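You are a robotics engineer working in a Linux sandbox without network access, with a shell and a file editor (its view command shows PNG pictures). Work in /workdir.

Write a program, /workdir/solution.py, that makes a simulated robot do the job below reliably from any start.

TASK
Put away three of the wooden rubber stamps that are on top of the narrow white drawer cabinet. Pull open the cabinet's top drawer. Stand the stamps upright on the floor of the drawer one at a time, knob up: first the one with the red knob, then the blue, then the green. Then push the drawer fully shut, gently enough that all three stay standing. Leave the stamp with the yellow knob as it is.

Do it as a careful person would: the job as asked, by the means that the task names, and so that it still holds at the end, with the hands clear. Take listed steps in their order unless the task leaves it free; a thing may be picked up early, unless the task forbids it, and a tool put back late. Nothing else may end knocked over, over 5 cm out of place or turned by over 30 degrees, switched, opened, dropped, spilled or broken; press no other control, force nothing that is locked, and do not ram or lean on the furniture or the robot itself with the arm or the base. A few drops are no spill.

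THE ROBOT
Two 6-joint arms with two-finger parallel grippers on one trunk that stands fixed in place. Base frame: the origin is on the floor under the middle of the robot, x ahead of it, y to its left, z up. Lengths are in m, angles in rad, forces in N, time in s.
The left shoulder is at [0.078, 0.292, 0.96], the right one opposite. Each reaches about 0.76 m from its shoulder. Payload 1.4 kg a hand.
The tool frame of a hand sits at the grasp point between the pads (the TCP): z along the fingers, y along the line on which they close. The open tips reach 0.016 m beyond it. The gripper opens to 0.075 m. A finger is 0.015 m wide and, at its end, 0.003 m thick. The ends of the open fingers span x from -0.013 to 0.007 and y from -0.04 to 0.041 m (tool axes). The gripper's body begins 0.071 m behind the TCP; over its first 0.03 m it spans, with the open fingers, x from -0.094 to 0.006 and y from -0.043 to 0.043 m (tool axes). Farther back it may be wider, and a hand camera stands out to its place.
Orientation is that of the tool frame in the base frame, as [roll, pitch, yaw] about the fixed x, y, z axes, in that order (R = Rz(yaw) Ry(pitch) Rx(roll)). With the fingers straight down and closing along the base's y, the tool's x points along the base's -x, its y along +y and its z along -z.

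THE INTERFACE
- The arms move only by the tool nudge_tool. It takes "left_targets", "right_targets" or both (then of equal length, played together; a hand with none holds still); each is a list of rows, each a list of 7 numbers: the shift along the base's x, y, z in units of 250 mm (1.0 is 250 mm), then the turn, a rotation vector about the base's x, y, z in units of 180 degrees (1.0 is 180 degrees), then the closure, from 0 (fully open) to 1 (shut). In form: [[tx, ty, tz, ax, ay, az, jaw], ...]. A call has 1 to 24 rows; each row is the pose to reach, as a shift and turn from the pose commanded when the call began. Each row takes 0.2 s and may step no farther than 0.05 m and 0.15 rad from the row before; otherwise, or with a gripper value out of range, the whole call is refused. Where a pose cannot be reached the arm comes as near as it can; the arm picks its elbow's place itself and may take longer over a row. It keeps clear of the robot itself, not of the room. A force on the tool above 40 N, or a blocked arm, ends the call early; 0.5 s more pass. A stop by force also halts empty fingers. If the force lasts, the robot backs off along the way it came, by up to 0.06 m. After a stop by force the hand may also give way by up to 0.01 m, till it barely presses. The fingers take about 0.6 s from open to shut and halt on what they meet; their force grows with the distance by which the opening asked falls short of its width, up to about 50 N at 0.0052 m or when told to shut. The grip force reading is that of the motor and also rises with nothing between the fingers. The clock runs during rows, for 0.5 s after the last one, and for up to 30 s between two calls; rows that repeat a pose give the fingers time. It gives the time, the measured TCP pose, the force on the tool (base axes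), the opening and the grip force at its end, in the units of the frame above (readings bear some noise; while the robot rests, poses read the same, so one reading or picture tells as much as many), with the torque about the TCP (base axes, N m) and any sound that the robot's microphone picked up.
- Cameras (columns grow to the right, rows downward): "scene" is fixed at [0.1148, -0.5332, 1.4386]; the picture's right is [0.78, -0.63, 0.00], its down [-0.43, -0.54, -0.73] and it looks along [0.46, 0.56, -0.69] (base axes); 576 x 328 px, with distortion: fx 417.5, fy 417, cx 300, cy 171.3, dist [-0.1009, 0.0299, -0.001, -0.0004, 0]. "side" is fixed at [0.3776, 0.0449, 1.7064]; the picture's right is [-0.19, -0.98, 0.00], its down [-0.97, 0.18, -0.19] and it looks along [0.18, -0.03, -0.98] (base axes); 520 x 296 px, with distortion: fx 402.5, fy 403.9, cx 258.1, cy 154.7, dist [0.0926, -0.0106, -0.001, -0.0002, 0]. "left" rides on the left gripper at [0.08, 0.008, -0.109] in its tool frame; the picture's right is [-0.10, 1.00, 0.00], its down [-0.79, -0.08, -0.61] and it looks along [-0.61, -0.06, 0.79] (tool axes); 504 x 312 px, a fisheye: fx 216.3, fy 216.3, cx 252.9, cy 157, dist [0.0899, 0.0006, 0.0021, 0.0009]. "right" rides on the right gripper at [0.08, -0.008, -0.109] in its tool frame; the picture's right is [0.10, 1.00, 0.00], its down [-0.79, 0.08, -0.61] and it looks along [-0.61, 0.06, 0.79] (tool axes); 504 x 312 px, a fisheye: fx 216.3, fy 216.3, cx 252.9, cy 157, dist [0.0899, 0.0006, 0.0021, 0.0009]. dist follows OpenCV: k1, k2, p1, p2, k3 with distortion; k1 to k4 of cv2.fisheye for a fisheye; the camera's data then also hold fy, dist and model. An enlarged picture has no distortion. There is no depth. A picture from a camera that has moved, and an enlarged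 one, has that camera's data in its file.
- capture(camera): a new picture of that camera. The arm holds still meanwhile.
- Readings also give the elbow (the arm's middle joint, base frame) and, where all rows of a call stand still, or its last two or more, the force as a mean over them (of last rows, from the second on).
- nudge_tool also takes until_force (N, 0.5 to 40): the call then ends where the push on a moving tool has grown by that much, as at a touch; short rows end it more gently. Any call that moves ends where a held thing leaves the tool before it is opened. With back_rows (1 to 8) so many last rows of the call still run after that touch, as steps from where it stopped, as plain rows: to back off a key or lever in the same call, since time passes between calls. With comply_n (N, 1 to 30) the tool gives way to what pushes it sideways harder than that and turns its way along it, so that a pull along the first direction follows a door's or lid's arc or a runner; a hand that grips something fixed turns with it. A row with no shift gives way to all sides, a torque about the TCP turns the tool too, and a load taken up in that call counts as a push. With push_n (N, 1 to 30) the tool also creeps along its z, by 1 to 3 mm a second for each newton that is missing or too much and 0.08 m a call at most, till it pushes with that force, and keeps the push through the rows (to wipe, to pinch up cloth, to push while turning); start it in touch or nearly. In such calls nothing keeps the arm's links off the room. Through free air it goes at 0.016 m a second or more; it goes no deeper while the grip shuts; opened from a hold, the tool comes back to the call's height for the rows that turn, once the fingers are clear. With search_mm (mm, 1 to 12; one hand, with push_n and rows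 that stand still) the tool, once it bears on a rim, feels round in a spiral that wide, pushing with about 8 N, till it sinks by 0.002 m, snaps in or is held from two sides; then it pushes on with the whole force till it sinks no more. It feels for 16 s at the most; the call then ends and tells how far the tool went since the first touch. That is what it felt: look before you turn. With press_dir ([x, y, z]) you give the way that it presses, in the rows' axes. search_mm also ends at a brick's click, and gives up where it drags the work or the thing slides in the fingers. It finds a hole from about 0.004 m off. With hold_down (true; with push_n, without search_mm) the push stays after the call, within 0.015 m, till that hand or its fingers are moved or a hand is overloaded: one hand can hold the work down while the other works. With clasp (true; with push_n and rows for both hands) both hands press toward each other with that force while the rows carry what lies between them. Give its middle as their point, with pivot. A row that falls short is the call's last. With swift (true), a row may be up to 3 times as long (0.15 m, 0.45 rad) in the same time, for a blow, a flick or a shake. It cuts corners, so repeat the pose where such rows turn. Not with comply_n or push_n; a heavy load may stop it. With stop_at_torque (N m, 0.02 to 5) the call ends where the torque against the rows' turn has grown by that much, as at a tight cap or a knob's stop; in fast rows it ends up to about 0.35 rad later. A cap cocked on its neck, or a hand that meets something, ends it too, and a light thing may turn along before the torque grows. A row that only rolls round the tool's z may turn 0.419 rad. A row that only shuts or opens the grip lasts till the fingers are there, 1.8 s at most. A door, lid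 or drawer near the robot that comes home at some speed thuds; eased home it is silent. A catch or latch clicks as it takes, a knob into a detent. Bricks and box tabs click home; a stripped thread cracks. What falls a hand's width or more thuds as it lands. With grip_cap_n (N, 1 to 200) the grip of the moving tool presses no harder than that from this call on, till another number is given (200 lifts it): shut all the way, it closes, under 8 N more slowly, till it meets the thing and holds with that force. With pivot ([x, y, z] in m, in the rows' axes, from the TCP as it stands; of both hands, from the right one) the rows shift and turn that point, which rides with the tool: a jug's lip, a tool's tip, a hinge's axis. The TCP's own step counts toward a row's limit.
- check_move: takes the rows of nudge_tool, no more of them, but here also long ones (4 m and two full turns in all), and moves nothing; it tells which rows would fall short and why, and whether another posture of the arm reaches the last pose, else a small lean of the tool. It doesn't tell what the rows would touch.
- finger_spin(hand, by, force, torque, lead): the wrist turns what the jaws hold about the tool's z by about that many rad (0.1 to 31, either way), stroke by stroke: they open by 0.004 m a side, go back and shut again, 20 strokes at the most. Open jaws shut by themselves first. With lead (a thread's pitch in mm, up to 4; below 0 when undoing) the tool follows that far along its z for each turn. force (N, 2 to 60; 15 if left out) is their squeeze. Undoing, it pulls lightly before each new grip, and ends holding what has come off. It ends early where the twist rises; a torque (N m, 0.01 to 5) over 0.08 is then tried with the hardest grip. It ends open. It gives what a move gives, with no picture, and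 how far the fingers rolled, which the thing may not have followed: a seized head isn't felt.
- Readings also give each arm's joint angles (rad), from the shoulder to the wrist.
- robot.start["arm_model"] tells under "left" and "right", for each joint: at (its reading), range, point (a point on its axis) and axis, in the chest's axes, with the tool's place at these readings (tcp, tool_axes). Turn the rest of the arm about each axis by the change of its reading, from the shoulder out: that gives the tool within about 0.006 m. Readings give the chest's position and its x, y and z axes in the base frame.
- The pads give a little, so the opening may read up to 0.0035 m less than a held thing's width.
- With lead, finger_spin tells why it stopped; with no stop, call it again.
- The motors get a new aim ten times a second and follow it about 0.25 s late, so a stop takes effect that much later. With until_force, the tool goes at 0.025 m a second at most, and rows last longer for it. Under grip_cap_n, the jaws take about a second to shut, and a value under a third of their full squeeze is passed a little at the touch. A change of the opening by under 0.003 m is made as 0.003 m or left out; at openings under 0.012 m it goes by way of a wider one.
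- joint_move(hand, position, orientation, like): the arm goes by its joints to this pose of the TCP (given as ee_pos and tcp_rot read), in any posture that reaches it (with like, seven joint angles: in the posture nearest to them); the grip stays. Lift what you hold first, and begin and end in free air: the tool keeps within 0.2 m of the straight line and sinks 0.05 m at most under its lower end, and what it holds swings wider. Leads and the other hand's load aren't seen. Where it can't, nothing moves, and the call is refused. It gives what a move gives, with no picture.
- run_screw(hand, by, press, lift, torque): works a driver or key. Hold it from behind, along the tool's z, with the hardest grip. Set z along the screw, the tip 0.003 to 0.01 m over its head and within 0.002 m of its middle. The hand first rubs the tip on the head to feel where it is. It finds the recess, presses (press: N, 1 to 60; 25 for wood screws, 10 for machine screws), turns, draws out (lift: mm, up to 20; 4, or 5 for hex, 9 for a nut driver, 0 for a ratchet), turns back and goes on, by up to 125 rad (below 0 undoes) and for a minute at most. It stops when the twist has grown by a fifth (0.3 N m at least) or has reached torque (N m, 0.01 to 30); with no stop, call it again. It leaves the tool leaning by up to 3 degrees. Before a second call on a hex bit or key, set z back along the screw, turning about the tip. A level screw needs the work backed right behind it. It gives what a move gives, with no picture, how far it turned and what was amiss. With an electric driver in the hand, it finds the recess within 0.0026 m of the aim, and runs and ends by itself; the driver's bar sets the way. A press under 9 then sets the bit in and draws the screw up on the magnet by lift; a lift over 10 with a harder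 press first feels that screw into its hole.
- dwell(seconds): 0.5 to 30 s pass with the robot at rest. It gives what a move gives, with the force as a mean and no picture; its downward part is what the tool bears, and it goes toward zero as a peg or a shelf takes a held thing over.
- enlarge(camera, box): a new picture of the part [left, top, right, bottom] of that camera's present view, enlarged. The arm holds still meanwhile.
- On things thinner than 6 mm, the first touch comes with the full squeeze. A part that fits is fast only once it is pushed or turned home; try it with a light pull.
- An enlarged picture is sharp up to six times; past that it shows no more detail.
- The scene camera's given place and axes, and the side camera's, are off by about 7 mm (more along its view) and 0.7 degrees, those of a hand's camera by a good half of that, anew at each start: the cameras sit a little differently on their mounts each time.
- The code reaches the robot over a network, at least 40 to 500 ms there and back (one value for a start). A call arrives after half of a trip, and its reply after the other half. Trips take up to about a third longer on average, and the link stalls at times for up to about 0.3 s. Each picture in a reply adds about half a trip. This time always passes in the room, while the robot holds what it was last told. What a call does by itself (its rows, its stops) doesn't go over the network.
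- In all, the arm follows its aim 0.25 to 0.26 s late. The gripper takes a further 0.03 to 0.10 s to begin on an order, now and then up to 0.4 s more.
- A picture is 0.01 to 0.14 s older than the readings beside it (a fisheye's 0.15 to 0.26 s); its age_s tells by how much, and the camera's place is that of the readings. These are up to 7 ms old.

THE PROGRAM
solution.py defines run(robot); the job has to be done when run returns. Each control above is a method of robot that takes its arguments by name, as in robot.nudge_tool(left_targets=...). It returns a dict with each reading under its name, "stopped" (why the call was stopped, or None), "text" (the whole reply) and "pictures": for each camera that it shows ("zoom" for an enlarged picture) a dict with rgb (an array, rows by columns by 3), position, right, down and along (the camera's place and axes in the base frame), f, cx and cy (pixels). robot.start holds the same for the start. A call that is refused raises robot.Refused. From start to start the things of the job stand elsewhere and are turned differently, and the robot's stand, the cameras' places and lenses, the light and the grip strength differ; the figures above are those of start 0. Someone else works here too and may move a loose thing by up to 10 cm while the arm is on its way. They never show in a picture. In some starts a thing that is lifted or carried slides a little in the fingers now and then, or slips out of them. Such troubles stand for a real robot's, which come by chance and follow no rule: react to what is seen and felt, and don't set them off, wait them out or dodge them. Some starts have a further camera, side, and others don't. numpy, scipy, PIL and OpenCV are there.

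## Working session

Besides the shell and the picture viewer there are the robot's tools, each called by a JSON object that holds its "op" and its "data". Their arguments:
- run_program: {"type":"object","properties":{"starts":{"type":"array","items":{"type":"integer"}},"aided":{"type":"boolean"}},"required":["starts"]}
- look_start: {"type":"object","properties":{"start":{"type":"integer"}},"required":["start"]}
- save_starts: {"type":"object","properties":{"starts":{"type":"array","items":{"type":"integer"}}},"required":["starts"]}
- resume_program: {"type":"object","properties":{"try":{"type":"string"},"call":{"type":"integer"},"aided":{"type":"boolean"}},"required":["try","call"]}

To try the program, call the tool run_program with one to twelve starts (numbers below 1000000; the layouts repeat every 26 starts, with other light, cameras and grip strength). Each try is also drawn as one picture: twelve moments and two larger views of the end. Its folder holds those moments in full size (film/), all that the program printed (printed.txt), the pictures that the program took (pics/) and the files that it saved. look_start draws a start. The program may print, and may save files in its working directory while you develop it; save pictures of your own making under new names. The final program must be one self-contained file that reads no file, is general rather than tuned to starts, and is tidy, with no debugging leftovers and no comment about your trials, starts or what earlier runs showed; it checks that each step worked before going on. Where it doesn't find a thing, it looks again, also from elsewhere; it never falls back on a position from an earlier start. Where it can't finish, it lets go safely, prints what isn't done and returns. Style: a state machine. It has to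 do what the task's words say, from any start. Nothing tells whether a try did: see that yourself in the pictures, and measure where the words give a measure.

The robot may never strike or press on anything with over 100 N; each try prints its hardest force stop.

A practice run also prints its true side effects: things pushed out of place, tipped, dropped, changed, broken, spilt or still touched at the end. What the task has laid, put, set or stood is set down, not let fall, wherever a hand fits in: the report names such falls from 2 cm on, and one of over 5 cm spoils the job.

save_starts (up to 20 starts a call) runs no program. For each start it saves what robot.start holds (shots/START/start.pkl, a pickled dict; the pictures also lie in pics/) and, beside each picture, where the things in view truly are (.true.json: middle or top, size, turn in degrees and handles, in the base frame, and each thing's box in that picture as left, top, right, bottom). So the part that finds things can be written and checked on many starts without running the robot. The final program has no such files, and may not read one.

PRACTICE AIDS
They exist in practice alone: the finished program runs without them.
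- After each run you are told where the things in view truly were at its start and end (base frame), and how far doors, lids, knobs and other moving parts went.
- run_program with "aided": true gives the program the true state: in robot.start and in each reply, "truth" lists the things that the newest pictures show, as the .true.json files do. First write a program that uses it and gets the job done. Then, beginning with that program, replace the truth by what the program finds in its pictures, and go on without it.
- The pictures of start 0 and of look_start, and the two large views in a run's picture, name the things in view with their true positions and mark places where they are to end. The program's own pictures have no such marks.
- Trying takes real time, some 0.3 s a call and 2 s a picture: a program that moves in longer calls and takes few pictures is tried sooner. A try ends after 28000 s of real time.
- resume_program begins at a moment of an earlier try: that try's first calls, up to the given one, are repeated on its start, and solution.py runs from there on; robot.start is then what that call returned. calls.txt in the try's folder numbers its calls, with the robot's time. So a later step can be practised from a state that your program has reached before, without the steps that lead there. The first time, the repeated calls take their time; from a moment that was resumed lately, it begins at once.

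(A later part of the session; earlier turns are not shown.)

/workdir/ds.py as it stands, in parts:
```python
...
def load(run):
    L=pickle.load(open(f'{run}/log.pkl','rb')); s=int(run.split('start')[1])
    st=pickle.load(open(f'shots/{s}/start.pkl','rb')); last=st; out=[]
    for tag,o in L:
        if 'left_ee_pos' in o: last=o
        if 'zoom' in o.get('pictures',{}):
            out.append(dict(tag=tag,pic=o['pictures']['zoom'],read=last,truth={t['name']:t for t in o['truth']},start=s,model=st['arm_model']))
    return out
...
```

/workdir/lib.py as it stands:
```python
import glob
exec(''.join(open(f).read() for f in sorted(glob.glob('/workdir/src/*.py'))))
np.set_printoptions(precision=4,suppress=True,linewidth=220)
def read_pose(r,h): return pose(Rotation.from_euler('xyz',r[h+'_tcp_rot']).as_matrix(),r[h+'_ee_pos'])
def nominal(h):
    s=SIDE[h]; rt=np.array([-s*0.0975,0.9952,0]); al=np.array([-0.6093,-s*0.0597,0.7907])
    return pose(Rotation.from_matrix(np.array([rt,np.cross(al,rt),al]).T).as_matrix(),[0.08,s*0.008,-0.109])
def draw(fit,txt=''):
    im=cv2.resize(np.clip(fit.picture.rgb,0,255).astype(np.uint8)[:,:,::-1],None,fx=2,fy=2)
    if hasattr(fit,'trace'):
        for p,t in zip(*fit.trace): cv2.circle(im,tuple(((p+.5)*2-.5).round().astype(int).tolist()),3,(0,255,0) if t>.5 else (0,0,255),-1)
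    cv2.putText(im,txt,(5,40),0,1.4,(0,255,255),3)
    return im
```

```bash
cd /workdir/runs; sed -n '/== pull_drawer/,$p' 013_start19/log.txt | grep -v miss | head -48 | cut -c1-210; echo; grep -B6 -A6 STOP 013_start21/log.txt | cut -c1-230
```

```text
== pull_drawer red right 
   15 t26.4 r n3 d[-4.5 4.4 13.5] at[-41.1 2.2 -67.3] F[ 13   7 -16] w0.0118 c25  
   16 t27.8 r n3 d[-10.8 -1.6 0.8] at[-40.5 1.6 -67.7] F[-1  0 -2] w0.0118 c23  STOP stopped in row 3 (right hand): the force on the tool passed its limit at 40 N (the readings are from after the stop); the com
== release_handle red right 
   17 t28.6 r n1 d[-0.0 -0.0 0.0] at[-40.5 1.5 -67.6] F[ 0 -2 -2] w0.0118 c24  
   18 t29.8 r n2 d[0.0 0.0 0.0] at[-43.7 -0.6 -70.8] F[ 2  1 -3] w0.0338 c18  
   19 t31.4 r n5 d[-13.4 -15.9 61.8] at[-61.2 -15.2 -14.5] F[ 6  4 -6] w0.0338 c36  
== gauge_drawer red right 
   20 LOOK r ok=True sup0.65 n321 ch[-0.4 -0.5 -1.0 -7.0] [-0.1  0.2  0. ] slide-0.002
== take_handle red right Haul(hand='right', lean=np.float64(0.5061454830783556), pitches=[np.float64(0.5235987755982988), np.float64(0.20943951023931956)], width=np.float64(0.2700000000000001))
   21 t32.7 r n1 d[8.0 0.0 17.6] at[-56.4 -16.3 1.1] F[ 3  2 -5] w0.0338 c31  
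   22 LOOK r ok=True sup0.73 n280 ch[-1.1 0.4 -0.3 0.0] [-0.  0.  0.] slide0.000
   23 t34.3 r n3 d[1.6 5.9 -53.1] at[-47.1 -5.3 -35.5] F[-7 -5  6] w0.0338 c22  
   24 t35.1 r n1 d[0.6 -2.7 -3.6] at[-47.3 -7.8 -37.9] F[-4 -2  4] w0.0338 c22  
   25 LOOK r ok=True sup0.63 n264 ch[0.9 0.6 0.5 0.0] [ 0.1 -0.1 -0. ] slide0.000
   26 t36.9 r n4 d[3.5 5.9 -32.2] at[-41.5 -1.5 -69.1] F[-5 -4  7] w0.0338 c16  
   27 t38.5 r n2 d[0.0 0.0 0.0] at[-41.4 -1.6 -69.2] F[-4 -2  4] w0.0121 c26 {'grip_cap_n': 50} 
== pull_drawer red right 
   28 t39.7 r n3 d[-5.2 6.4 14.7] at[-42.9 -0.2 -67.3] F[ 16   8 -18] w0.0121 c27  
   29 t40.9 r n3 d[-10.6 1.1 0.8] at[-44.8 0.4 -67.3] F[ 20  10 -21] w0.0121 c27  
   30 t42.2 r n3 d[-10.9 0.0 1.2] at[-43.1 -0.3 -67.9] F[ 2  0 -3] w0.0121 c23  STOP stopped in row 3 (right hand): the force on the tool passed its limit at 40 N (the readings are from after the stop); the com
== release_handle red right 
   31 t43.0 r n1 d[0.0 0.0 0.0] at[-43.0 -0.5 -67.9] F[ 3  0 -4] w0.0121 c25  
   32 t44.6 r n2 d[0.0 0.0 0.0] at[-42.5 -1.1 -68.0] F[ 2  0 -1] w0.0341 c15  
   33 t46.2 r n5 d[-12.4 -16.1 62.3] at[-64.1 -18.2 -13.4] F[ 5  2 -5] w0.0341 c38  
== gauge_drawer red right 
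   34 LOOK r ok=True sup0.67 n320 ch[0.5 -0.3 -0.9 -7.2] [-0.1  0.2  0.1] slide-0.002
== take_handle red right Haul(hand='right', lean=np.float64(0.5061454830783556), pitches=[np.float64(0.5235987755982988), np.float64(0.20943951023931956)], width=np.float64(0.2700000000000001))
   35 t47.5 r n1 d[10.6 3.5 19.1] at[-54.7 -15.5 4.8] F[ 3  2 -5] w0.0341 c29  
   36 LOOK r ok=True sup0.73 n282 ch[-0.8 0.2 -0.3 0.0] [-0. -0. -0.] slide0.000
   37 t49.3 r n4 d[2.5 5.9 -52.3] at[-44.3 -4.7 -32.1] F[-5 -3  5] w0.0341 c19  
   38 t50.1 r n1 d[-2.3 -3.3 -7.0] at[-47.0 -6.7 -38.3] F[-4 -3  3] w0.0341 c22  
   39 LOOK r ok=True sup0.63 n266 ch[1.9 -0.1 0.7 0.0] [ 0.1 -0.1 -0.1] slide0.000
   40 t52.0 r n4 d[2.4 7.5 -31.1] at[-41.4 -0.7 -68.3] F[-5 -4  5] w0.0341 c16  
   41 t53.5 r n2 d[0.0 0.0 0.0] at[-41.3 -0.8 -68.3] F[-4 -2  5] w0.0121 c25 {'grip_cap_n': 50} 
== pull_drawer red right 
   42 t54.8 r n3 d[-5.4 5.4 13.8] at[-42.1 0.2 -66.8] F[ 13   6 -13] w0.0121 c26  
   43 t56.0 r n3 d[-10.6 0.7 0.3] at[-44.4 0.8 -66.5] F[ 20  10 -20] w0.0121 c27  
   44 t57.2 r n3 d[-10.3 -1.1 0.6] at[-42.1 -0.4 -67.4] F[ 0 -1 -2] w0.0121 c23  STOP stopped in row 3 (right hand): the force on the tool passed its limit at 40 N (the readings are from after the stop); the co
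== release_handle red right 
   45 t58.0 r n1 d[0.0 -0.0 0.0] at[-42.0 -0.6 -67.4] F[ 0 -1 -4] w0.0121 c25  
   46 t59.2 r n2 d[0.0 0.0 0.0] at[-49.3 -3.7 -73.0] F[ 1  0 -3] w0.0341 c23  
   47 t60.8 r n5 d[-12.5 -13.3 63.1] at[-62.8 -15.4 -10.9] F[ 4  4 -5] w0.0341 c37  
== gauge_drawer red right 
   48 LOOK r ok=True sup0.69 n321 ch[0.1 -0.8 -0.8 -7.2] [-0.   0.2  0. ] slide-0.002
== take_handle red right Haul(hand='right', lean=np.float64(0.5061454830783556), pitches=[np.float64(0.5235987755982988), np.float64(0.20943951023931956)], width=np.float64(0.2700000000000001))
   49 t62.2 r n1 d[11.3 2.0 18.2] at[-54.8 -14.5 4.7] F[-2  0 -5] w0.0341 c29  
   50 LOOK r ok=True sup0.73 n283 ch[-1.0 0.2 -0.7 0.0] [-0.  -0.1 -0. ] slide0.000

   9 t22.7 r n16 d[35.3 -1.0 -194.8] at[-60.8 -28.2 -7.9] F[-6 -3  5] w0.0339 c36  
      miss [2.8 -5.0 -1.9] [0.3 0.1 0.2]
   10 LOOK r ok=True sup0.61 n327 ch[2.2 0.7 3.5 0.0] [-0.  -0.2 -0.1] slide0.000
   11 t25.0 r n3 d[8.0 17.5 -40.0] at[-48.2 -10.6 -40.1] F[-6 -5  6] w0.0339 c23  
      miss [2.5 -0.7 1.3] [ 0.5 -0.5  0.3]
   12 LOOK r ok=True sup0.67 n240 ch[3.2 0.1 -1.7 0.0] [-0.  0. -0.] slide0.000
   13 t27.0 r n4 d[3.8 10.4 -27.2] at[-43.5 -11.1 -41.8] F[ 5  3 -4] w0.0339 c18  STOP stopped in row 3 (right hand): the force on the tool passed its limit at 52 N (the readings are from after the stop); the commanded pose is now
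      miss [-2.5 -11.1 26.2] [-0.1  1.2 -0.8]
== release_handle red right 
   14 t28.0 r n1 d[0.0 -0.0 -0.0] at[-43.9 -10.7 -41.9] F[-1  0  2] w0.0339 c19  
   15 t29.8 r n5 d[-16.9 -18.5 60.6] at[-65.5 -30.7 7.4] F[ 4  3 -5] w0.0339 c41  
      miss [-2.4 -0.4 -4.1] [-0.1 -0.3  0.2]
== gauge_drawer red right 
```

```bash
cd /workdir; sed -n '/== gauge_drawer/,/== locate/p' runs/013_start21/log.txt | head -36 | cut -c1-200; cat > t12.py <<'E'
from show import *
for run in ('013_start21','013_start19','013_start0'):
  for k,o in pickle.load(open(f'runs/{run}/log.pkl','rb')):
    if k=='nudge' and 9<=o['n']<=23 and o['n'] in (11,13,15,20,21,22): print(run,o['n'],np.degrees(o['right_joint angles']).round(0),o['right_wrist_force'],o['right_ft_torque'])
E
python3 t12.py; python3 show.py 013_start21:10,12,16
```

```text
== gauge_drawer red right 
   16 LOOK r ok=True sup0.60 n371 ch[-1.2 -0.4 -0.4 -7.6] [-0.1  0.2  0.1] slide-0.003
== take_handle red right Haul(hand='right', lean=np.float64(0.6283185307179586), pitches=[np.float64(0.7853981633974483), np.float64(0.4188790204786391)], width=np.float64(0.2700000000000001))
   17 t31.6 r n1 d[-0.9 7.0 -23.8] at[-60.8 -23.1 1.1] F[-5 -3  6] w0.0339 c36  
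      miss [2.8 0.1 7.0] [ 0.3 -1.2  0.1]
   18 LOOK r ok=True sup0.55 n324 ch[1.6 -0.0 0.7 0.0] [-0.1 -0.1 -0.1] slide0.000
   19 t34.0 r n4 d[8.0 12.9 -43.3] at[-50.8 -9.0 -42.1] F[-7 -5  8] w0.0339 c26  
      miss [-0.1 0.9 -0.7] [ 0.1 -0.6  0.4]
   20 LOOK r ok=True sup0.74 n240 ch[0.5 0.8 -0.2 0.0] [-0.1  0.  -0.1] slide0.000
   21 t36.4 r n4 d[7.5 7.6 -29.0] at[-42.5 1.7 -70.3] F[-8 -4  8] w0.0339 c17  
      miss [-1.5 1.7 -2.3] [-0.1 -0.   0.1]
   22 t38.2 r n2 d[0.0 0.0 0.0] at[-40.4 1.7 -68.2] F[-3 -2  3] w0.0117 c23 {'grip_cap_n': 50} 
== pull_drawer red right 
   23 t39.6 r n3 d[-5.6 3.5 12.5] at[-48.3 2.2 -66.5] F[ 15  10 -16] w0.0115 c31  
   24 t41.0 r n3 d[-10.8 -2.2 0.3] at[-61.2 1.5 -66.8] F[ 8  5 -9] w0.0115 c36  
   25 t42.5 r n3 d[-11.5 -0.2 0.5] at[-73.8 1.3 -67.0] F[ 6  4 -8] w0.0115 c36  
   26 t46.5 r n16 d[-213.0 -0.2 -1.2] at[-281.6 1.6 -65.4] F[ 4  2 -6] w0.0126 c35 {'grip_cap_n': 14} 
   27 t48.1 r n4 d[-27.4 -0.7 -1.2] at[-307.6 1.6 -65.4] F[ 4  3 -8] w0.0123 c23  
== release_handle red right 
   28 t49.1 r n1 d[4.8 3.5 -4.3] at[-307.7 1.3 -65.8] F[-2 -2  7] w0.0123 c23  
   29 t50.5 r n2 d[0.0 0.0 0.0] at[-307.5 1.8 -65.7] F[-1 -1  4] w0.0343 c15  
   30 t52.3 r n5 d[-9.0 -17.1 60.5] at[-322.2 -19.2 -15.6] F[ 1  1 -4] w0.0343 c12  
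      miss [-3.6 -1.9 -5.8] [-0.4  0.5  0.3]
== gauge_drawer red right 
   31 LOOK r ok=True sup0.93 n143 ch[-0.0 -0.6 0.2 -2.6] [-0.5  0.1  0.3] slide0.265
== locate red right 
== gauge_drawer None right 
   121 LOOK r ok=True sup0.66 n366 ch[1.6 0.3 -1.3 -7.3] [-0.1  0.3  0.1] slide-0.002
== finish None right 
   122 t223.7 r n16 d[-84.0 -38.5 263.0] at[-140.3 -58.5 265.9] F[-4 -2 -1] w0.0336 c220  
      miss [-0.3 1.5 5.9] [-0.2 -0.7  0.4]
   123 t226.7 r n11 d[-180.2 -305.3 71.1] at[-318.8 -364.7 328.5] F[ 3  0 -1] w0.0336   
013_start21 11 [ 31.  95.   0.  62. -33.  78. -65.] [-5.8, -4.6, 5.5] [0.03, -0.03, 0.09]
013_start21 13 [ 31.  95.   0.  60. -30.  78. -64.] [5.4, 3.4, -4.1] [-0.09, 0.07, -0.08]
013_start21 15 [ 31.  80.   0.  82. -37.  78. -65.] [3.6, 3.2, -4.9] [-0.04, 0.07, -0.12]
013_start21 21 [ 32. 104.   0.  48. -28.  79. -65.] [-7.8, -4.5, 7.9] [0.03, -0.06, 0.05]
013_start21 22 [ 32. 104.   0.  48. -28.  79. -64.] [-2.7, -1.6, 2.9] [0.28, -0.13, -0.11]
013_start19 11 [ 34.  86.   0.  69. -18.  80. -61.] [-7.6, -5.0, 6.8] [0.03, -0.05, 0.0]
013_start19 13 [ 35.  94.   0.  59. -15.  80. -61.] [-5.7, -4.5, 5.5] [0.03, -0.05, 0.04]
013_start19 15 [ 35.  93.   0.  62. -20.  81. -60.] [12.9, 7.1, -15.6] [0.13, 0.03, -0.13]
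013_start19 21 [ 34.  76.   0.  81. -19.  80. -61.] [2.6, 1.5, -5.2] [0.04, -0.08, -0.13]
013_start0 11 [ 29.  94.   0.  63. -25.  83. -74.] [-8.4, -3.4, 7.5] [0.03, -0.1, 0.02]
013_start0 13 [ 29. 103.   0.  49. -19.  84. -74.] [-5.4, -3.4, 5.8] [0.01, -0.05, 0.07]
013_start0 15 [ 29. 102.   0.  53. -23.  84. -74.] [18.6, 8.0, -17.9] [-0.15, 0.22, 0.07]
013_start0 20 [ 48.  80.   0. 114. -50.  93. -54.] [3.5, -2.3, -1.3] [-0.16, -0.03, 0.18]
013_start0 21 [ 48.  80.   0. 114. -50.  93. -54.] [1.0, -0.7, -0.5] [0.01, -0.03, 0.0]
013_start0 22 [ 48.  80.   0. 114. -50.  93. -54.] [0.4, 0.1, -0.3] [-0.06, -0.02, 0.05]
```

View /workdir/v/s.png

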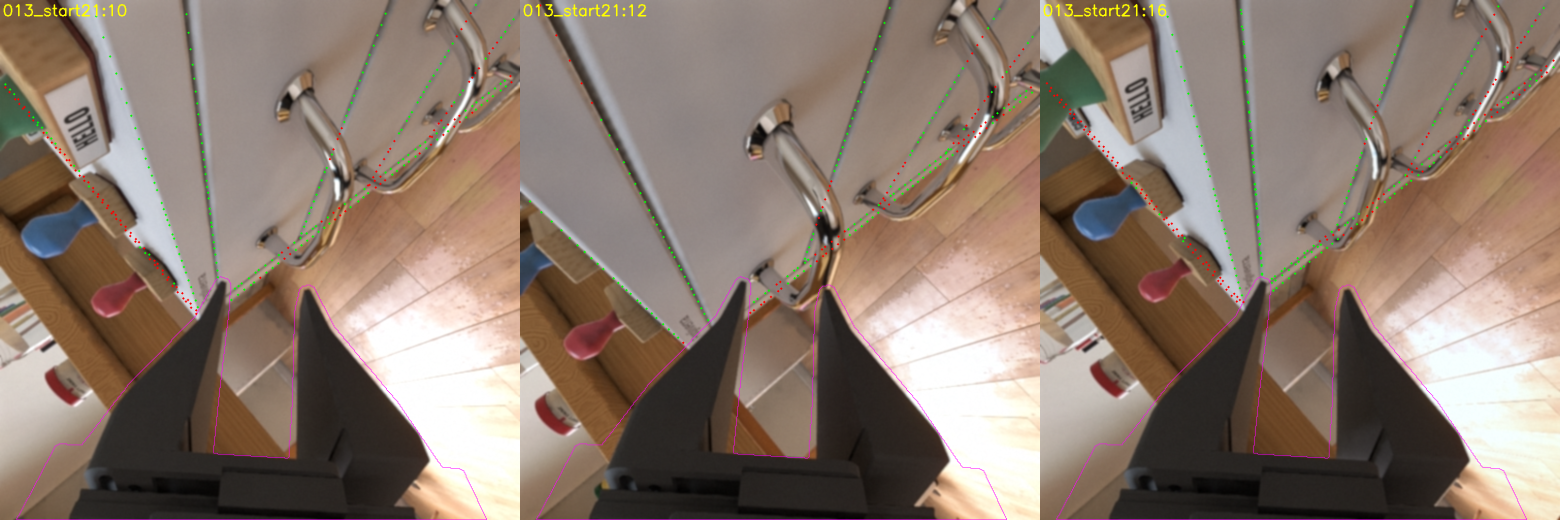

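```bash
cd /workdir; wc -l src/*.py dev.py; cat src/a_head.py src/g_rig.py
```

```text
  109 src/a_head.py
  290 src/b_edges.py
  192 src/c_knobs.py
  137 src/d_arm.py
  154 src/e_plan.py
  125 src/f_choose.py
  147 src/g_rig.py
  324 src/h_job.py
   54 dev.py
 1532 total
"""Put the red, blue and green stamps away in the top drawer of the white cabinet.

The joints read a centimetre and several degrees off, so every close move is guided by the
hand cameras: the cabinet's edges tell where the hand truly is, the knobs' outlines where the
stamps are. Places are given in the cabinet's frame unless a name says otherwise: its origin is
the middle of the top's front edge, x leads into the cabinet, y to the left and z up.
"""
from collections import Counter
from dataclasses import dataclass, replace
from itertools import product

import cv2
import numpy as np
from scipy.optimize import least_squares
from scipy.spatial.transform import Rotation

HANDS = ("left", "right")
SIDE = {"left": 1, "right": -1}
ORDER = ("red", "blue", "green")
COLOURS = ORDER + ("yellow",)
UP = np.array([0.0, 0.0, 1.0])

# The cabinet and its top drawer.
HEIGHT, DEPTH, HALF_WIDTH, BOARD = 0.62, 0.40, 0.14, 0.022
FRONT_HALF_WIDTH, FRONT_THICK, FRONT_TOP, FRONT_BOTTOM = 0.1155, 0.018, -0.024, -0.116
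DRAWER_PITCH = 0.095
TRAY_HALF_WIDTH, TRAY_WALL, TRAY_END, TRAY_RIM, TRAY_FLOOR = 0.10, 0.0035, 0.36, -0.0455, -0.104
BAR = np.array([-0.041, 0.0, -0.068])
CATCH_REACH, SHUT_GAP = 0.03, 0.005

# A stamp: its block, the stem and the head of its knob as rings (height above the foot, radius),
# and the knobs' paints (hue, its tolerance, least chroma).
BLOCK_RADIUS, BLOCK_HEIGHT, HEAD_HEIGHT, HEAD_RADIUS = 0.026, 0.018, 0.0455, 0.0103
STEM_RINGS = [(0.018, 0.0066), (0.029, 0.0053)]
HEAD_RINGS = [(0.029, 0.0053), (0.038, 0.0088), (0.045, 0.0105), (0.053, 0.0082), (0.056, 0.004)]
PAINT = {"red": (356, 15, 0.27), "blue": (213, 18, 0.2), "green": (137, 45, 0.13),
         "yellow": (45, 8, 0.37)}

# The gripper.
FULL_OPENING = 0.075
FINGER_OUTLINE = np.array([
    [0.0060, 0.0216, -0.0463], [0.0058, 0.0077, -0.0127], [0.0056, 0.0050, 0.0026],
    [0.0055, 0.0029, 0.0150], [0.0048, 0.0000, 0.0150], [-0.0068, 0.0000, 0.0137],
    [-0.0320, 0.0007, -0.0149]])


# ---------------------------------------------------------------- poses

def unit(v):
    return v / np.maximum(np.linalg.norm(v, axis=-1, keepdims=True), 1e-12)


def turn(rotvec):
    return cv2.Rodrigues(np.asarray(rotvec, float))[0]


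def about(axis, angle):
    """Rotations about x (0), y (1) or z (2), for one angle or an array of them."""
    first, second = (axis + 1) % 3, (axis + 2) % 3
    matrix = np.zeros(np.shape(angle) + (3, 3))
    matrix[..., axis, axis] = 1
    matrix[..., first, first] = matrix[..., second, second] = np.cos(angle)
    matrix[..., second, first], matrix[..., first, second] = np.sin(angle), -np.sin(angle)
    return matrix


def pose(rotation, position):
    frame = np.zeros(np.broadcast_shapes(np.shape(rotation)[:-2], np.shape(position)[:-1]) + (4, 4))
    frame[..., :3, :3], frame[..., :3, 3], frame[..., 3, 3] = rotation, position, 1
    return frame


def inverse(frame):
    return pose(frame[:3, :3].T, -frame[:3, :3].T @ frame[:3, 3])


def apply(frame, points):
    """The points, given in the frame (or in each of many frames), in the outer frame."""
    offset = frame[:3, 3] if frame.ndim == 2 else frame[..., None, :3, 3]
    return np.asarray(points) @ np.swapaxes(frame[..., :3, :3], -1, -2) + offset


def shifted(frame, shift):
    return pose(frame[..., :3, :3], frame[..., :3, 3] + shift)


def stepped(frame, step):
    """The frame shifted by step[:3] and turned about its own origin by step[3:6]."""
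    return pose(turn(step[3:6]) @ frame[..., :3, :3], frame[..., :3, 3] + step[:3])


def step_between(start, end):
    rotvec = Rotation.from_matrix(end[:3, :3] @ start[:3, :3].T).as_rotvec()
    return np.r_[end[:3, 3] - start[:3, 3], rotvec]


def straight(start, end, stride):
    """Poses after `start` up to `end`, at most `stride` metres and three times as many radians apart."""
    step = step_between(start, end)
    count = int(max(np.linalg.norm(step[:3]), np.linalg.norm(step[3:]) / 3) / stride) + 1
    return np.array([stepped(start, step * share) for share in np.arange(1, count + 1) / count])


def spread(metres, degrees):
    return np.diag([metres ** 2] * 3 + [np.radians(degrees) ** 2] * 3)


def combinations(*choices):
    return [axis.ravel() for axis in np.meshgrid(*choices, indexing="ij")]


# ---------------------------------------------------------------- driving the robot

VIEW_BOX = [120, 0, 386, 266]
ROWS_PER_CALL, LONGEST_ROW = 24, 0.046
ROW_UNITS = np.array([0.25] * 3 + [np.pi] * 3)
# How far friction lets each joint lag behind its command, to either side.
BACKLASH = np.radians([0.15, 0.8, 0.35, 0.3, 0.3, 0.25])


class Rig:
    """The robot's hands and their cameras, addressed by true poses in the cabinet's frame."""

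    def __init__(self, robot):
        self.robot, self.readings = robot, robot.start
        self.arms = {hand: Arm(robot.start["arm_model"][hand], robot.start["chest position"])
                     for hand in HANDS}
        self.belief = Belief(self.arms, {hand: self.reading(hand) for hand in HANDS})
        self.lag = {hand: np.zeros(6) for hand in HANDS}
        self.closure = dict.fromkeys(HANDS, 0.0)
        self.mounts, self.mount_support = {}, dict.fromkeys(HANDS, 0.0)
        for hand in HANDS:
            data = robot.start["pictures"][hand]
            axes = Rotation.from_matrix(np.transpose([data["right"], data["down"], data["along"]]))
            self.mounts[hand] = inverse(self.reading(hand)) @ pose(axes.as_matrix(), data["position"])
        self.given_mounts = dict(self.mounts)
        self.cabinet_seen = False

    def reading(self, hand):
        rotation = Rotation.from_euler("xyz", self.readings[hand + "_tcp_rot"])
        return pose(rotation.as_matrix(), self.readings[hand + "_ee_pos"])

    def joints(self, hand):
        return self.arms[hand].solve(self.reading(hand))[0]

    def commanded(self, hand):
        return self.arms[hand].forward(self.joints(hand) + self.lag[hand])

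    def pose(self, hand):
        return self.belief.true_pose(hand, self.reading(hand))

    def opening(self, hand):
        return self.readings[hand + "_gripper_width"]

    def heard(self, sound):
        return sound in str(self.readings.get("heard"))

    def nudge(self, hand, aims, loaded=False, **options):
        """Command these poses in one call; False if it was stopped or fell short.

        A `loaded` hand has hold of the drawer, so that it may lag by more than the backlash.
        """
        before, start = self.reading(hand), self.commanded(hand)
        rows = [[*np.round(step_between(start, frame) / ROW_UNITS, 6).tolist(), self.closure[hand]]
                for frame in aims]
        self.readings = self.robot.nudge_tool(**{hand + "_targets": rows}, **options)
        self.belief.moved(hand, step_between(before, self.reading(hand)))
        done = not self.readings["stopped"] and "out of reach" not in self.readings["text"]
        lag = self.arms[hand].solve(aims[-1])[0] - self.joints(hand) if done else np.zeros(6)
        self.lag[hand] = lag if loaded else np.clip(lag, -BACKLASH, BACKLASH)
        return done

    def send(self, hand, aims, **options):
        legs = zip([self.commanded(hand), *aims], aims)
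        rows = np.vstack([straight(first, last, LONGEST_ROW) for first, last in legs])
        return all(self.nudge(hand, part, **options)
                   for part in np.array_split(rows, -(-len(rows) // ROWS_PER_CALL)))

    def follow(self, hand, readings, **options):
        """Pass through these poses of the base frame, leading each joint by its backlash."""
        joints = np.vstack([self.joints(hand), self.arms[hand].solve(readings)[0]])
        lead = np.clip(self.lag[hand], -BACKLASH, BACKLASH)
        load, aims = self.lag[hand] - lead, []
        for before, after in zip(joints, joints[1:]):
            lead = np.clip(lead + 6 * (after - before), -BACKLASH, BACKLASH)
            aims.append(after + lead + load)
        return self.send(hand, self.arms[hand].forward(np.array(aims)), **options)

    def play(self, hand, frames, **options):
        return self.follow(hand, self.belief.reading_for(hand, frames), **options)

    def move(self, hand, goal, stride, within=None):
        """Go straight to a pose, by `stride` in each row; with `within`, try again until that near."""
        for _ in range(3):
            if not self.play(hand, straight(self.pose(hand), goal, stride)):
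                return False
            miss = step_between(self.pose(hand), goal)
            if within is None or np.linalg.norm(miss * [1, 1, 1, 0.05, 0.05, 0.05]) < within:
                break
        return True

    def relax(self, hand):
        """Take back whatever pull or push the hand exerts."""
        self.send(hand, straight(self.commanded(hand), self.reading(hand), 0.01))

    def set_opening(self, hand, opening, **options):
        closure = float(1 - opening / FULL_OPENING)
        if closure != self.closure[hand] or options:
            self.closure[hand] = closure
            self.nudge(hand, [self.commanded(hand)] * 2, **options)

    def grip(self, hand, force):
        self.set_opening(hand, 0.0, grip_cap_n=force)

    def picture(self, hand):
        """A new picture, with the camera's mount gauged on the fingers while it is still unsure."""
        picture = Picture(self.robot.enlarge(camera=hand, box=VIEW_BOX)["pictures"]["zoom"])
        if self.mount_support[hand] < 0.85 and self.closure[hand] == 0:
            fit = fit_mount(picture, self.given_mounts[hand], self.opening(hand))
            if fit.support > max(self.mount_support[hand], 0.5):
                self.mounts[hand], self.mount_support[hand] = fit.state()[0], fit.support
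        picture.hide_gripper(self.mounts[hand], self.opening(hand))
        return picture

    def fit_cabinet(self, hand, picture, ajar):
        return EdgeFit(picture, self.mounts[hand], self.pose(hand), self.belief.slide,
                       self.belief.doubt(hand, self.reading(hand)), cabinet_model(ajar), 0.0005).run()

    def accept(self, hand, fit):
        surprise = fit.change @ np.linalg.solve(fit.prior, fit.change)
        self.cabinet_seen = fit.count >= 25 and fit.support > 0.42 and surprise < 40
        if self.cabinet_seen:
            self.belief.observe(hand, self.reading(hand), *fit.state(), fit.cov)
        return self.cabinet_seen

    def look(self, hand):
        """Take a picture, correct the hand's pose by it, and give the paints that it shows."""
        picture = self.picture(hand)
        self.accept(hand, self.fit_cabinet(hand, picture, ajar=self.belief.slide > 0.002))
        return Paints(picture, self.pose(hand) @ self.mounts[hand])

    def search_cabinet(self, hand):
        """Try places for the cabinet all over the floor ahead, and keep the one that fits the picture."""
        picture = self.picture(hand)

        def attempt(place):
            self.belief.assume(Belief.PLACE, [*place, HEIGHT, 0], [0.02, 0.02, 0.002, 0.05])
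            return self.fit_cabinet(hand, picture, ajar=False)

        def worth(fit):
            return fit.support * min(fit.count / 200, 1)

        place = max(product(np.arange(0.5, 0.71, 0.05), np.arange(-0.12, 0.19, 0.05)),
                    key=lambda guess: worth(attempt(guess)))
        fit = attempt(place)
        return worth(fit) > 0.62 and self.accept(hand, fit)
```

```bash
cd /workdir; cat src/h_job.py
```

```text
# ---------------------------------------------------------------- the job

# Poses of the base frame, high over the furniture: a place, a heading and a tilt in degrees.
LOOKOUTS = [("right", (0.42, -0.05, 0.90), 10, 20), ("left", (0.42, 0.05, 0.90), -10, 20),
            ("right", (0.38, -0.15, 0.96), 0, 20), ("left", (0.40, 0.12, 0.97), 0, 25)]
PARKING = {"left": ((0.33, 0.33, 0.95), 0, 10), "right": ((0.33, -0.33, 0.95), 0, 10)}
TOP_FRONT, TOP_BACK = np.array([0.06, 0.0, 0.03]), np.array([0.18, 0.0, 0.03])
DRAWER_BACK, DRAWER_FRONT = np.array([-0.07, 0.0, -0.075]), np.array([-0.16, 0.0, -0.075])
KNOB_FORCE, CATCH_FORCE, HAUL_FORCE = 18, 50, 14
LIFT, HOVER = 0.017, 0.013


class Stuck(Exception):
    """The job cannot go on."""


class Job:
    """A state machine: each state is a method that acts, checks the outcome and returns the next state."""

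    def __init__(self, robot):
        self.rig = Rig(robot)
        self.belief = self.rig.belief
        self.hand, self.parked = None, set()
        self.stamps, self.stowed = {}, []
        self.unseen = set(ORDER)
        self.haul = None
        self.bar_offset = np.zeros(3)
        self.held = None
        self.goal = None
        self.visits = Counter()

    @property
    def colour(self):
        """The stamp whose turn it is, or None."""
        return next((colour for colour in ORDER if colour not in self.stowed), None)

    @property
    def others(self):
        return [stamp for colour, stamp in self.stamps.items() if colour != self.colour]

    def run(self):
        state = self.find_cabinet
        try:
            while state is not None:
                self.visits[state.__name__, self.colour] += 1
                if self.visits[state.__name__, self.colour] > 12:
                    raise Stuck(f"the step '{state.__name__.replace('_', ' ')}' keeps failing")
                state = state()
        except (Stuck, self.rig.robot.Refused) as reason:
            self.give_up(reason)

    # Moves and looks that the states share.

    def space(self, opening=None):
        opening = self.rig.opening(self.hand) if opening is None else opening
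        stamps = list(self.stamps.values()) if self.held is None else self.others
        return Space(self.belief, self.hand, opening, stamps, self.held)

    def travel(self, goal, margin=0.03, stride=0.033):
        corners = self.space().route(self.rig.pose(self.hand), goal, margin)
        return corners is not None and all(self.rig.move(self.hand, corner, stride) for corner in corners)

    def hover(self, hand, place, heading, tilt):
        goal = pose(aim(np.radians(heading), np.radians(tilt)), place)
        if not self.rig.follow(hand, straight(self.rig.reading(hand), goal, 0.035)):
            raise Stuck("the arm met something")

    def park(self, hand):
        if hand == self.hand:
            aloft = pose(aim(-0.3 * SIDE[hand], 0.4), [-0.14, 0.06 * SIDE[hand], 0.26])
            if self.rig.pose(hand)[2, 3] < 0.2 and not any(self.travel(aloft) for _ in range(3)):
                raise Stuck("there is no free way for the hand")
            self.hand = None
        if hand not in self.parked:
            self.hover(hand, *PARKING[hand])
            self.parked.add(hand)

    def use(self, hand):
        self.park(HANDS[1 - HANDS.index(hand)])
        self.parked.discard(hand)
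        self.hand = hand

    def note_stamps(self, paints):
        """Bring the stamps' places up to date from a picture, and give the colours that showed well."""
        seen = set()
        for colour in COLOURS if self.rig.cabinet_seen else ():
            stamp = resting_stamp(paints.blobs(colour), self.belief.slide, may_lie=colour in ORDER)
            if stamp is None or stamp.sigma > 0.006:
                continue
            if stamp.match > 0.8 or colour not in ORDER or stamp.same_as(self.stamps.get(colour)):
                self.stamps[colour] = stamp
                seen.add(colour)
        self.unseen -= seen
        self.stowed = [colour for colour in self.stowed if self.stamps[colour].put_away]
        return seen

    def survey(self, target, variant=0):
        """Look at a place from above, and give the colours of the stamps that showed."""
        vantage = choose_vantage(self.space(FULL_OPENING), self.rig.mounts[self.hand], target, variant)
        if vantage is None or not self.travel(vantage):
            return set()
        self.rig.set_opening(self.hand, FULL_OPENING)
        return self.note_stamps(self.rig.look(self.hand))

    def search(self, colour):
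        """Look for a stamp where it was last, then all over the top and the drawer."""
        last = [self.stamps[colour].middle] if colour in self.stamps else []
        for variant in range(3):
            for place in last + [TOP_FRONT, DRAWER_BACK, TOP_BACK, DRAWER_FRONT]:
                if colour in self.survey(place, variant):
                    return self.stamps[colour]
        raise Stuck(f"the {colour} stamp was not found")

    def haul_to(self, slide, stride, **options):
        """Move the held handle towards that slide, and note how far the drawer came."""
        count = int(abs(slide - self.belief.slide) / stride) + 1
        frames = self.haul.poses(np.linspace(self.belief.slide, slide, count + 1)[1:])
        done = self.rig.play(self.hand, shifted(frames, self.bar_offset), loaded=True, **options)
        self.belief.assume(Belief.SLIDE, BAR[0] + self.bar_offset[0] - self.rig.pose(self.hand)[0, 3], 0.01)
        return done and self.holds_bar()

    def holds_bar(self):
        return 0.006 < self.rig.opening(self.hand) < 0.017

    def holds_knob(self):
        return 0.013 < self.rig.opening(self.hand) < 0.025

    # The states that find the things and work the drawer.

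    def find_cabinet(self):
        for hand in HANDS:
            self.rig.picture(hand)
        for hand, *view in LOOKOUTS:
            self.use(hand)
            self.hover(hand, *view)
            if self.rig.search_cabinet(hand):
                return self.find_stamps
            self.hand = None
        raise Stuck("the cabinet was not found")

    def find_stamps(self):
        for variant in range(3):
            self.survey(TOP_FRONT, variant)
            if not self.unseen:
                break
        self.haul = choose_haul(self.belief, list(self.stamps.values()))
        if self.haul is None:
            raise Stuck("the drawer's handle is out of reach")
        return self.take_handle

    def take_handle(self):
        rig, hand = self.rig, self.haul.hand

        def on_bar():
            return self.haul.poses(self.belief.slide)

        self.use(hand)
        rig.set_opening(hand, BAR_OPENING)
        if not self.travel(backed(on_bar(), 0.07, 1)):
            return self.take_handle
        rig.look(hand)
        if rig.move(hand, backed(on_bar(), 0.03, 1), 0.015, within=0.004):
            rig.look(hand)
            if rig.move(hand, on_bar(), 0.008, within=0.004):
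                rig.grip(hand, HAUL_FORCE if self.belief.slide > CATCH_REACH else CATCH_FORCE)
                if self.holds_bar():
                    self.bar_offset = (rig.pose(hand) - on_bar())[:3, 3] * [1, 0, 0]
                    return self.pull_drawer if self.colour else self.push_drawer
        return self.release_handle

    def pull_drawer(self):
        """Pull harder and harder until the catch lets go, then draw the drawer out in a light grip."""
        for _ in range(12):
            if self.belief.slide > CATCH_REACH or not self.haul_to(self.belief.slide + 0.012, 0.005):
                break
        if self.belief.slide > CATCH_REACH and self.holds_bar():
            if self.haul_to(self.haul.width - 0.025, 0.014, grip_cap_n=HAUL_FORCE):
                self.haul_to(self.haul.width, 0.008)
        return self.release_handle

    def push_drawer(self):
        """Ease the drawer in, and press it home in a firm grip that keeps the catch from snapping."""
        if self.belief.slide < CATCH_REACH + 0.01 or self.haul_to(CATCH_REACH + 0.005, 0.01):
            blocked_steps, patience = 0, 1 + self.visits["push_drawer", None] * 2
            for _ in range(16):
                before = self.belief.slide
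                if not self.haul_to(before - 0.008, 0.002, grip_cap_n=CATCH_FORCE):
                    break
                blocked_steps = blocked_steps + 1 if before - self.belief.slide < 0.003 else 0
                if blocked_steps == patience or self.rig.heard("click"):
                    break
        return self.release_handle

    def release_handle(self):
        rig, hand = self.rig, self.hand
        rig.relax(hand)
        rig.set_opening(hand, BAR_OPENING)
        rig.move(hand, backed(rig.pose(hand), 0.06, 1), 0.015)
        return self.gauge_drawer

    def gauge_drawer(self):
        """See how far out the drawer truly is."""
        self.belief.assume(Belief.SLIDE, max(self.belief.slide, SHUT_GAP), 0.012)
        self.rig.look(self.hand)
        for variant in range(3):
            if not self.rig.cabinet_seen:
                self.belief.assume(Belief.SLIDE, self.belief.slide, 0.03)
                self.survey(BAR - [self.belief.slide - 0.06, 0, 0], variant)
        if not self.rig.cabinet_seen:
            raise Stuck("the drawer cannot be made out")
        if self.belief.slide < SHUT_GAP:
            self.belief.assume(Belief.SLIDE, 0.0, 1e-4)
        if self.colour is None:
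            return self.finish if self.belief.slide == 0 else self.take_handle
        return self.locate if self.belief.slide > self.haul.width - 0.025 else self.take_handle

    # The states that put one stamp away.

    def locate(self):
        colour = self.colour
        last = self.stamps.get(colour)
        if last is not None and not last.put_away:
            choice = choose_pick(self.belief, colour, last, self.others, self.hand)
            self.use(choice[0] if choice else self.hand)
        stamp = self.search(colour)
        if self.colour != colour:
            return self.locate
        if not stamp.put_away:
            return self.approach
        self.stowed.append(colour)
        return self.locate if self.colour else self.check_stamps

    def approach(self):
        rig, colour = self.rig, self.colour
        stamp = self.stamps[colour]
        choice = choose_pick(self.belief, colour, stamp, self.others, self.hand)
        if choice is None:
            raise Stuck(f"the {colour} stamp cannot be reached")
        hand, grasp = choice
        if hand != self.hand:
            return self.locate
        rig.set_opening(hand, PICK_OPENING)
        if not self.travel(backed(grasp, 0.06, 0.5), margin=0.025):
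            return self.locate
        before, paints = dict(self.stamps), rig.look(hand)
        self.note_stamps(paints)
        undisturbed = all(self.stamps[other].same_as(before[other]) for other in before)
        if not undisturbed or knob_near(paints.blobs(colour), stamp, 0.003) is None:
            return self.locate
        if rig.move(hand, backed(grasp, 0.025, 0.5), 0.012, within=0.005) and rig.move(hand, grasp, 0.008):
            seen = knob_near(rig.look(hand).blobs(colour), stamp, 0.003)
            if seen is not None:
                self.stamps[colour] = replace(stamp, head=seen.head)
                self.goal = shifted(grasp, seen.head - stamp.head)
                return self.grasp
        rig.move(hand, backed(grasp, 0.06, 0.5), 0.015)
        return self.locate

    def grasp(self):
        rig, hand, stamp = self.rig, self.hand, self.stamps[self.colour]
        for _ in range(3):
            miss = apply(inverse(rig.pose(hand)), stamp.head) - apply(inverse(self.goal), stamp.head)
            if abs(miss[1]) < 0.002 and np.linalg.norm(miss) < 0.004:
                break
            rig.move(hand, self.goal, 0.008)
        rig.grip(hand, KNOB_FORCE)
        if not self.holds_knob():
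            return self.back_off
        here = rig.pose(hand)
        self.held = Stamp(apply(inverse(here), stamp.head) * [1, 0, 1], stamp.axis @ here[:3, :3])
        rig.move(hand, shifted(here, LIFT * UP), 0.008, within=0.006)
        return self.carry if self.holds_knob() else self.back_off

    def carry(self):
        space = Space(self.belief, self.hand, RELEASE_OPENING, self.others)
        self.goal = choose_place(space, self.colour, self.held)
        if self.goal is None:
            raise Stuck(f"there is no place for the {self.colour} stamp")
        arrived = self.travel(shifted(self.goal, 2 * HOVER * UP), margin=0.013, stride=0.016)
        if not self.holds_knob():
            return self.back_off
        return self.set_down if arrived else self.carry

    def set_down(self):
        rig, hand = self.rig, self.hand
        rig.look(hand)
        if self.holds_knob() and rig.move(hand, shifted(self.goal, HOVER * UP), 0.006, within=0.004):
            rig.move(hand, shifted(self.goal, -0.003 * UP), 0.003)
            if rig.pose(hand)[2, 3] > self.goal[2, 3]:
                rig.move(hand, shifted(rig.pose(hand), -0.004 * UP), 0.002)
        return self.back_off

    def back_off(self):
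        """Open the fingers and draw them clear of the knob."""
        rig, hand = self.rig, self.hand
        if self.held is not None:
            self.stamps[self.colour] = standing_under(apply(rig.pose(hand), self.held.head))
        self.held, self.unseen = None, set(ORDER)
        rig.set_opening(hand, RELEASE_OPENING)
        rig.move(hand, shifted(rig.pose(hand), 0.035 * UP), 0.01)
        return self.locate

    def check_stamps(self):
        """Before the drawer is shut, see each stamp stand in it once more."""
        for colour in ORDER:
            if colour in self.unseen:
                self.search(colour)
        return self.locate if self.colour else self.take_handle

    # The ends.

    def finish(self):
        for hand in sorted(HANDS, key=lambda hand: hand != self.hand):
            self.park(hand)
        print("The red, blue and green stamps stand in the top drawer, and it is shut.")

    def give_up(self, reason):
        print(f"Stopped: {reason}.")


def run(robot):
    Job(robot).run()
```

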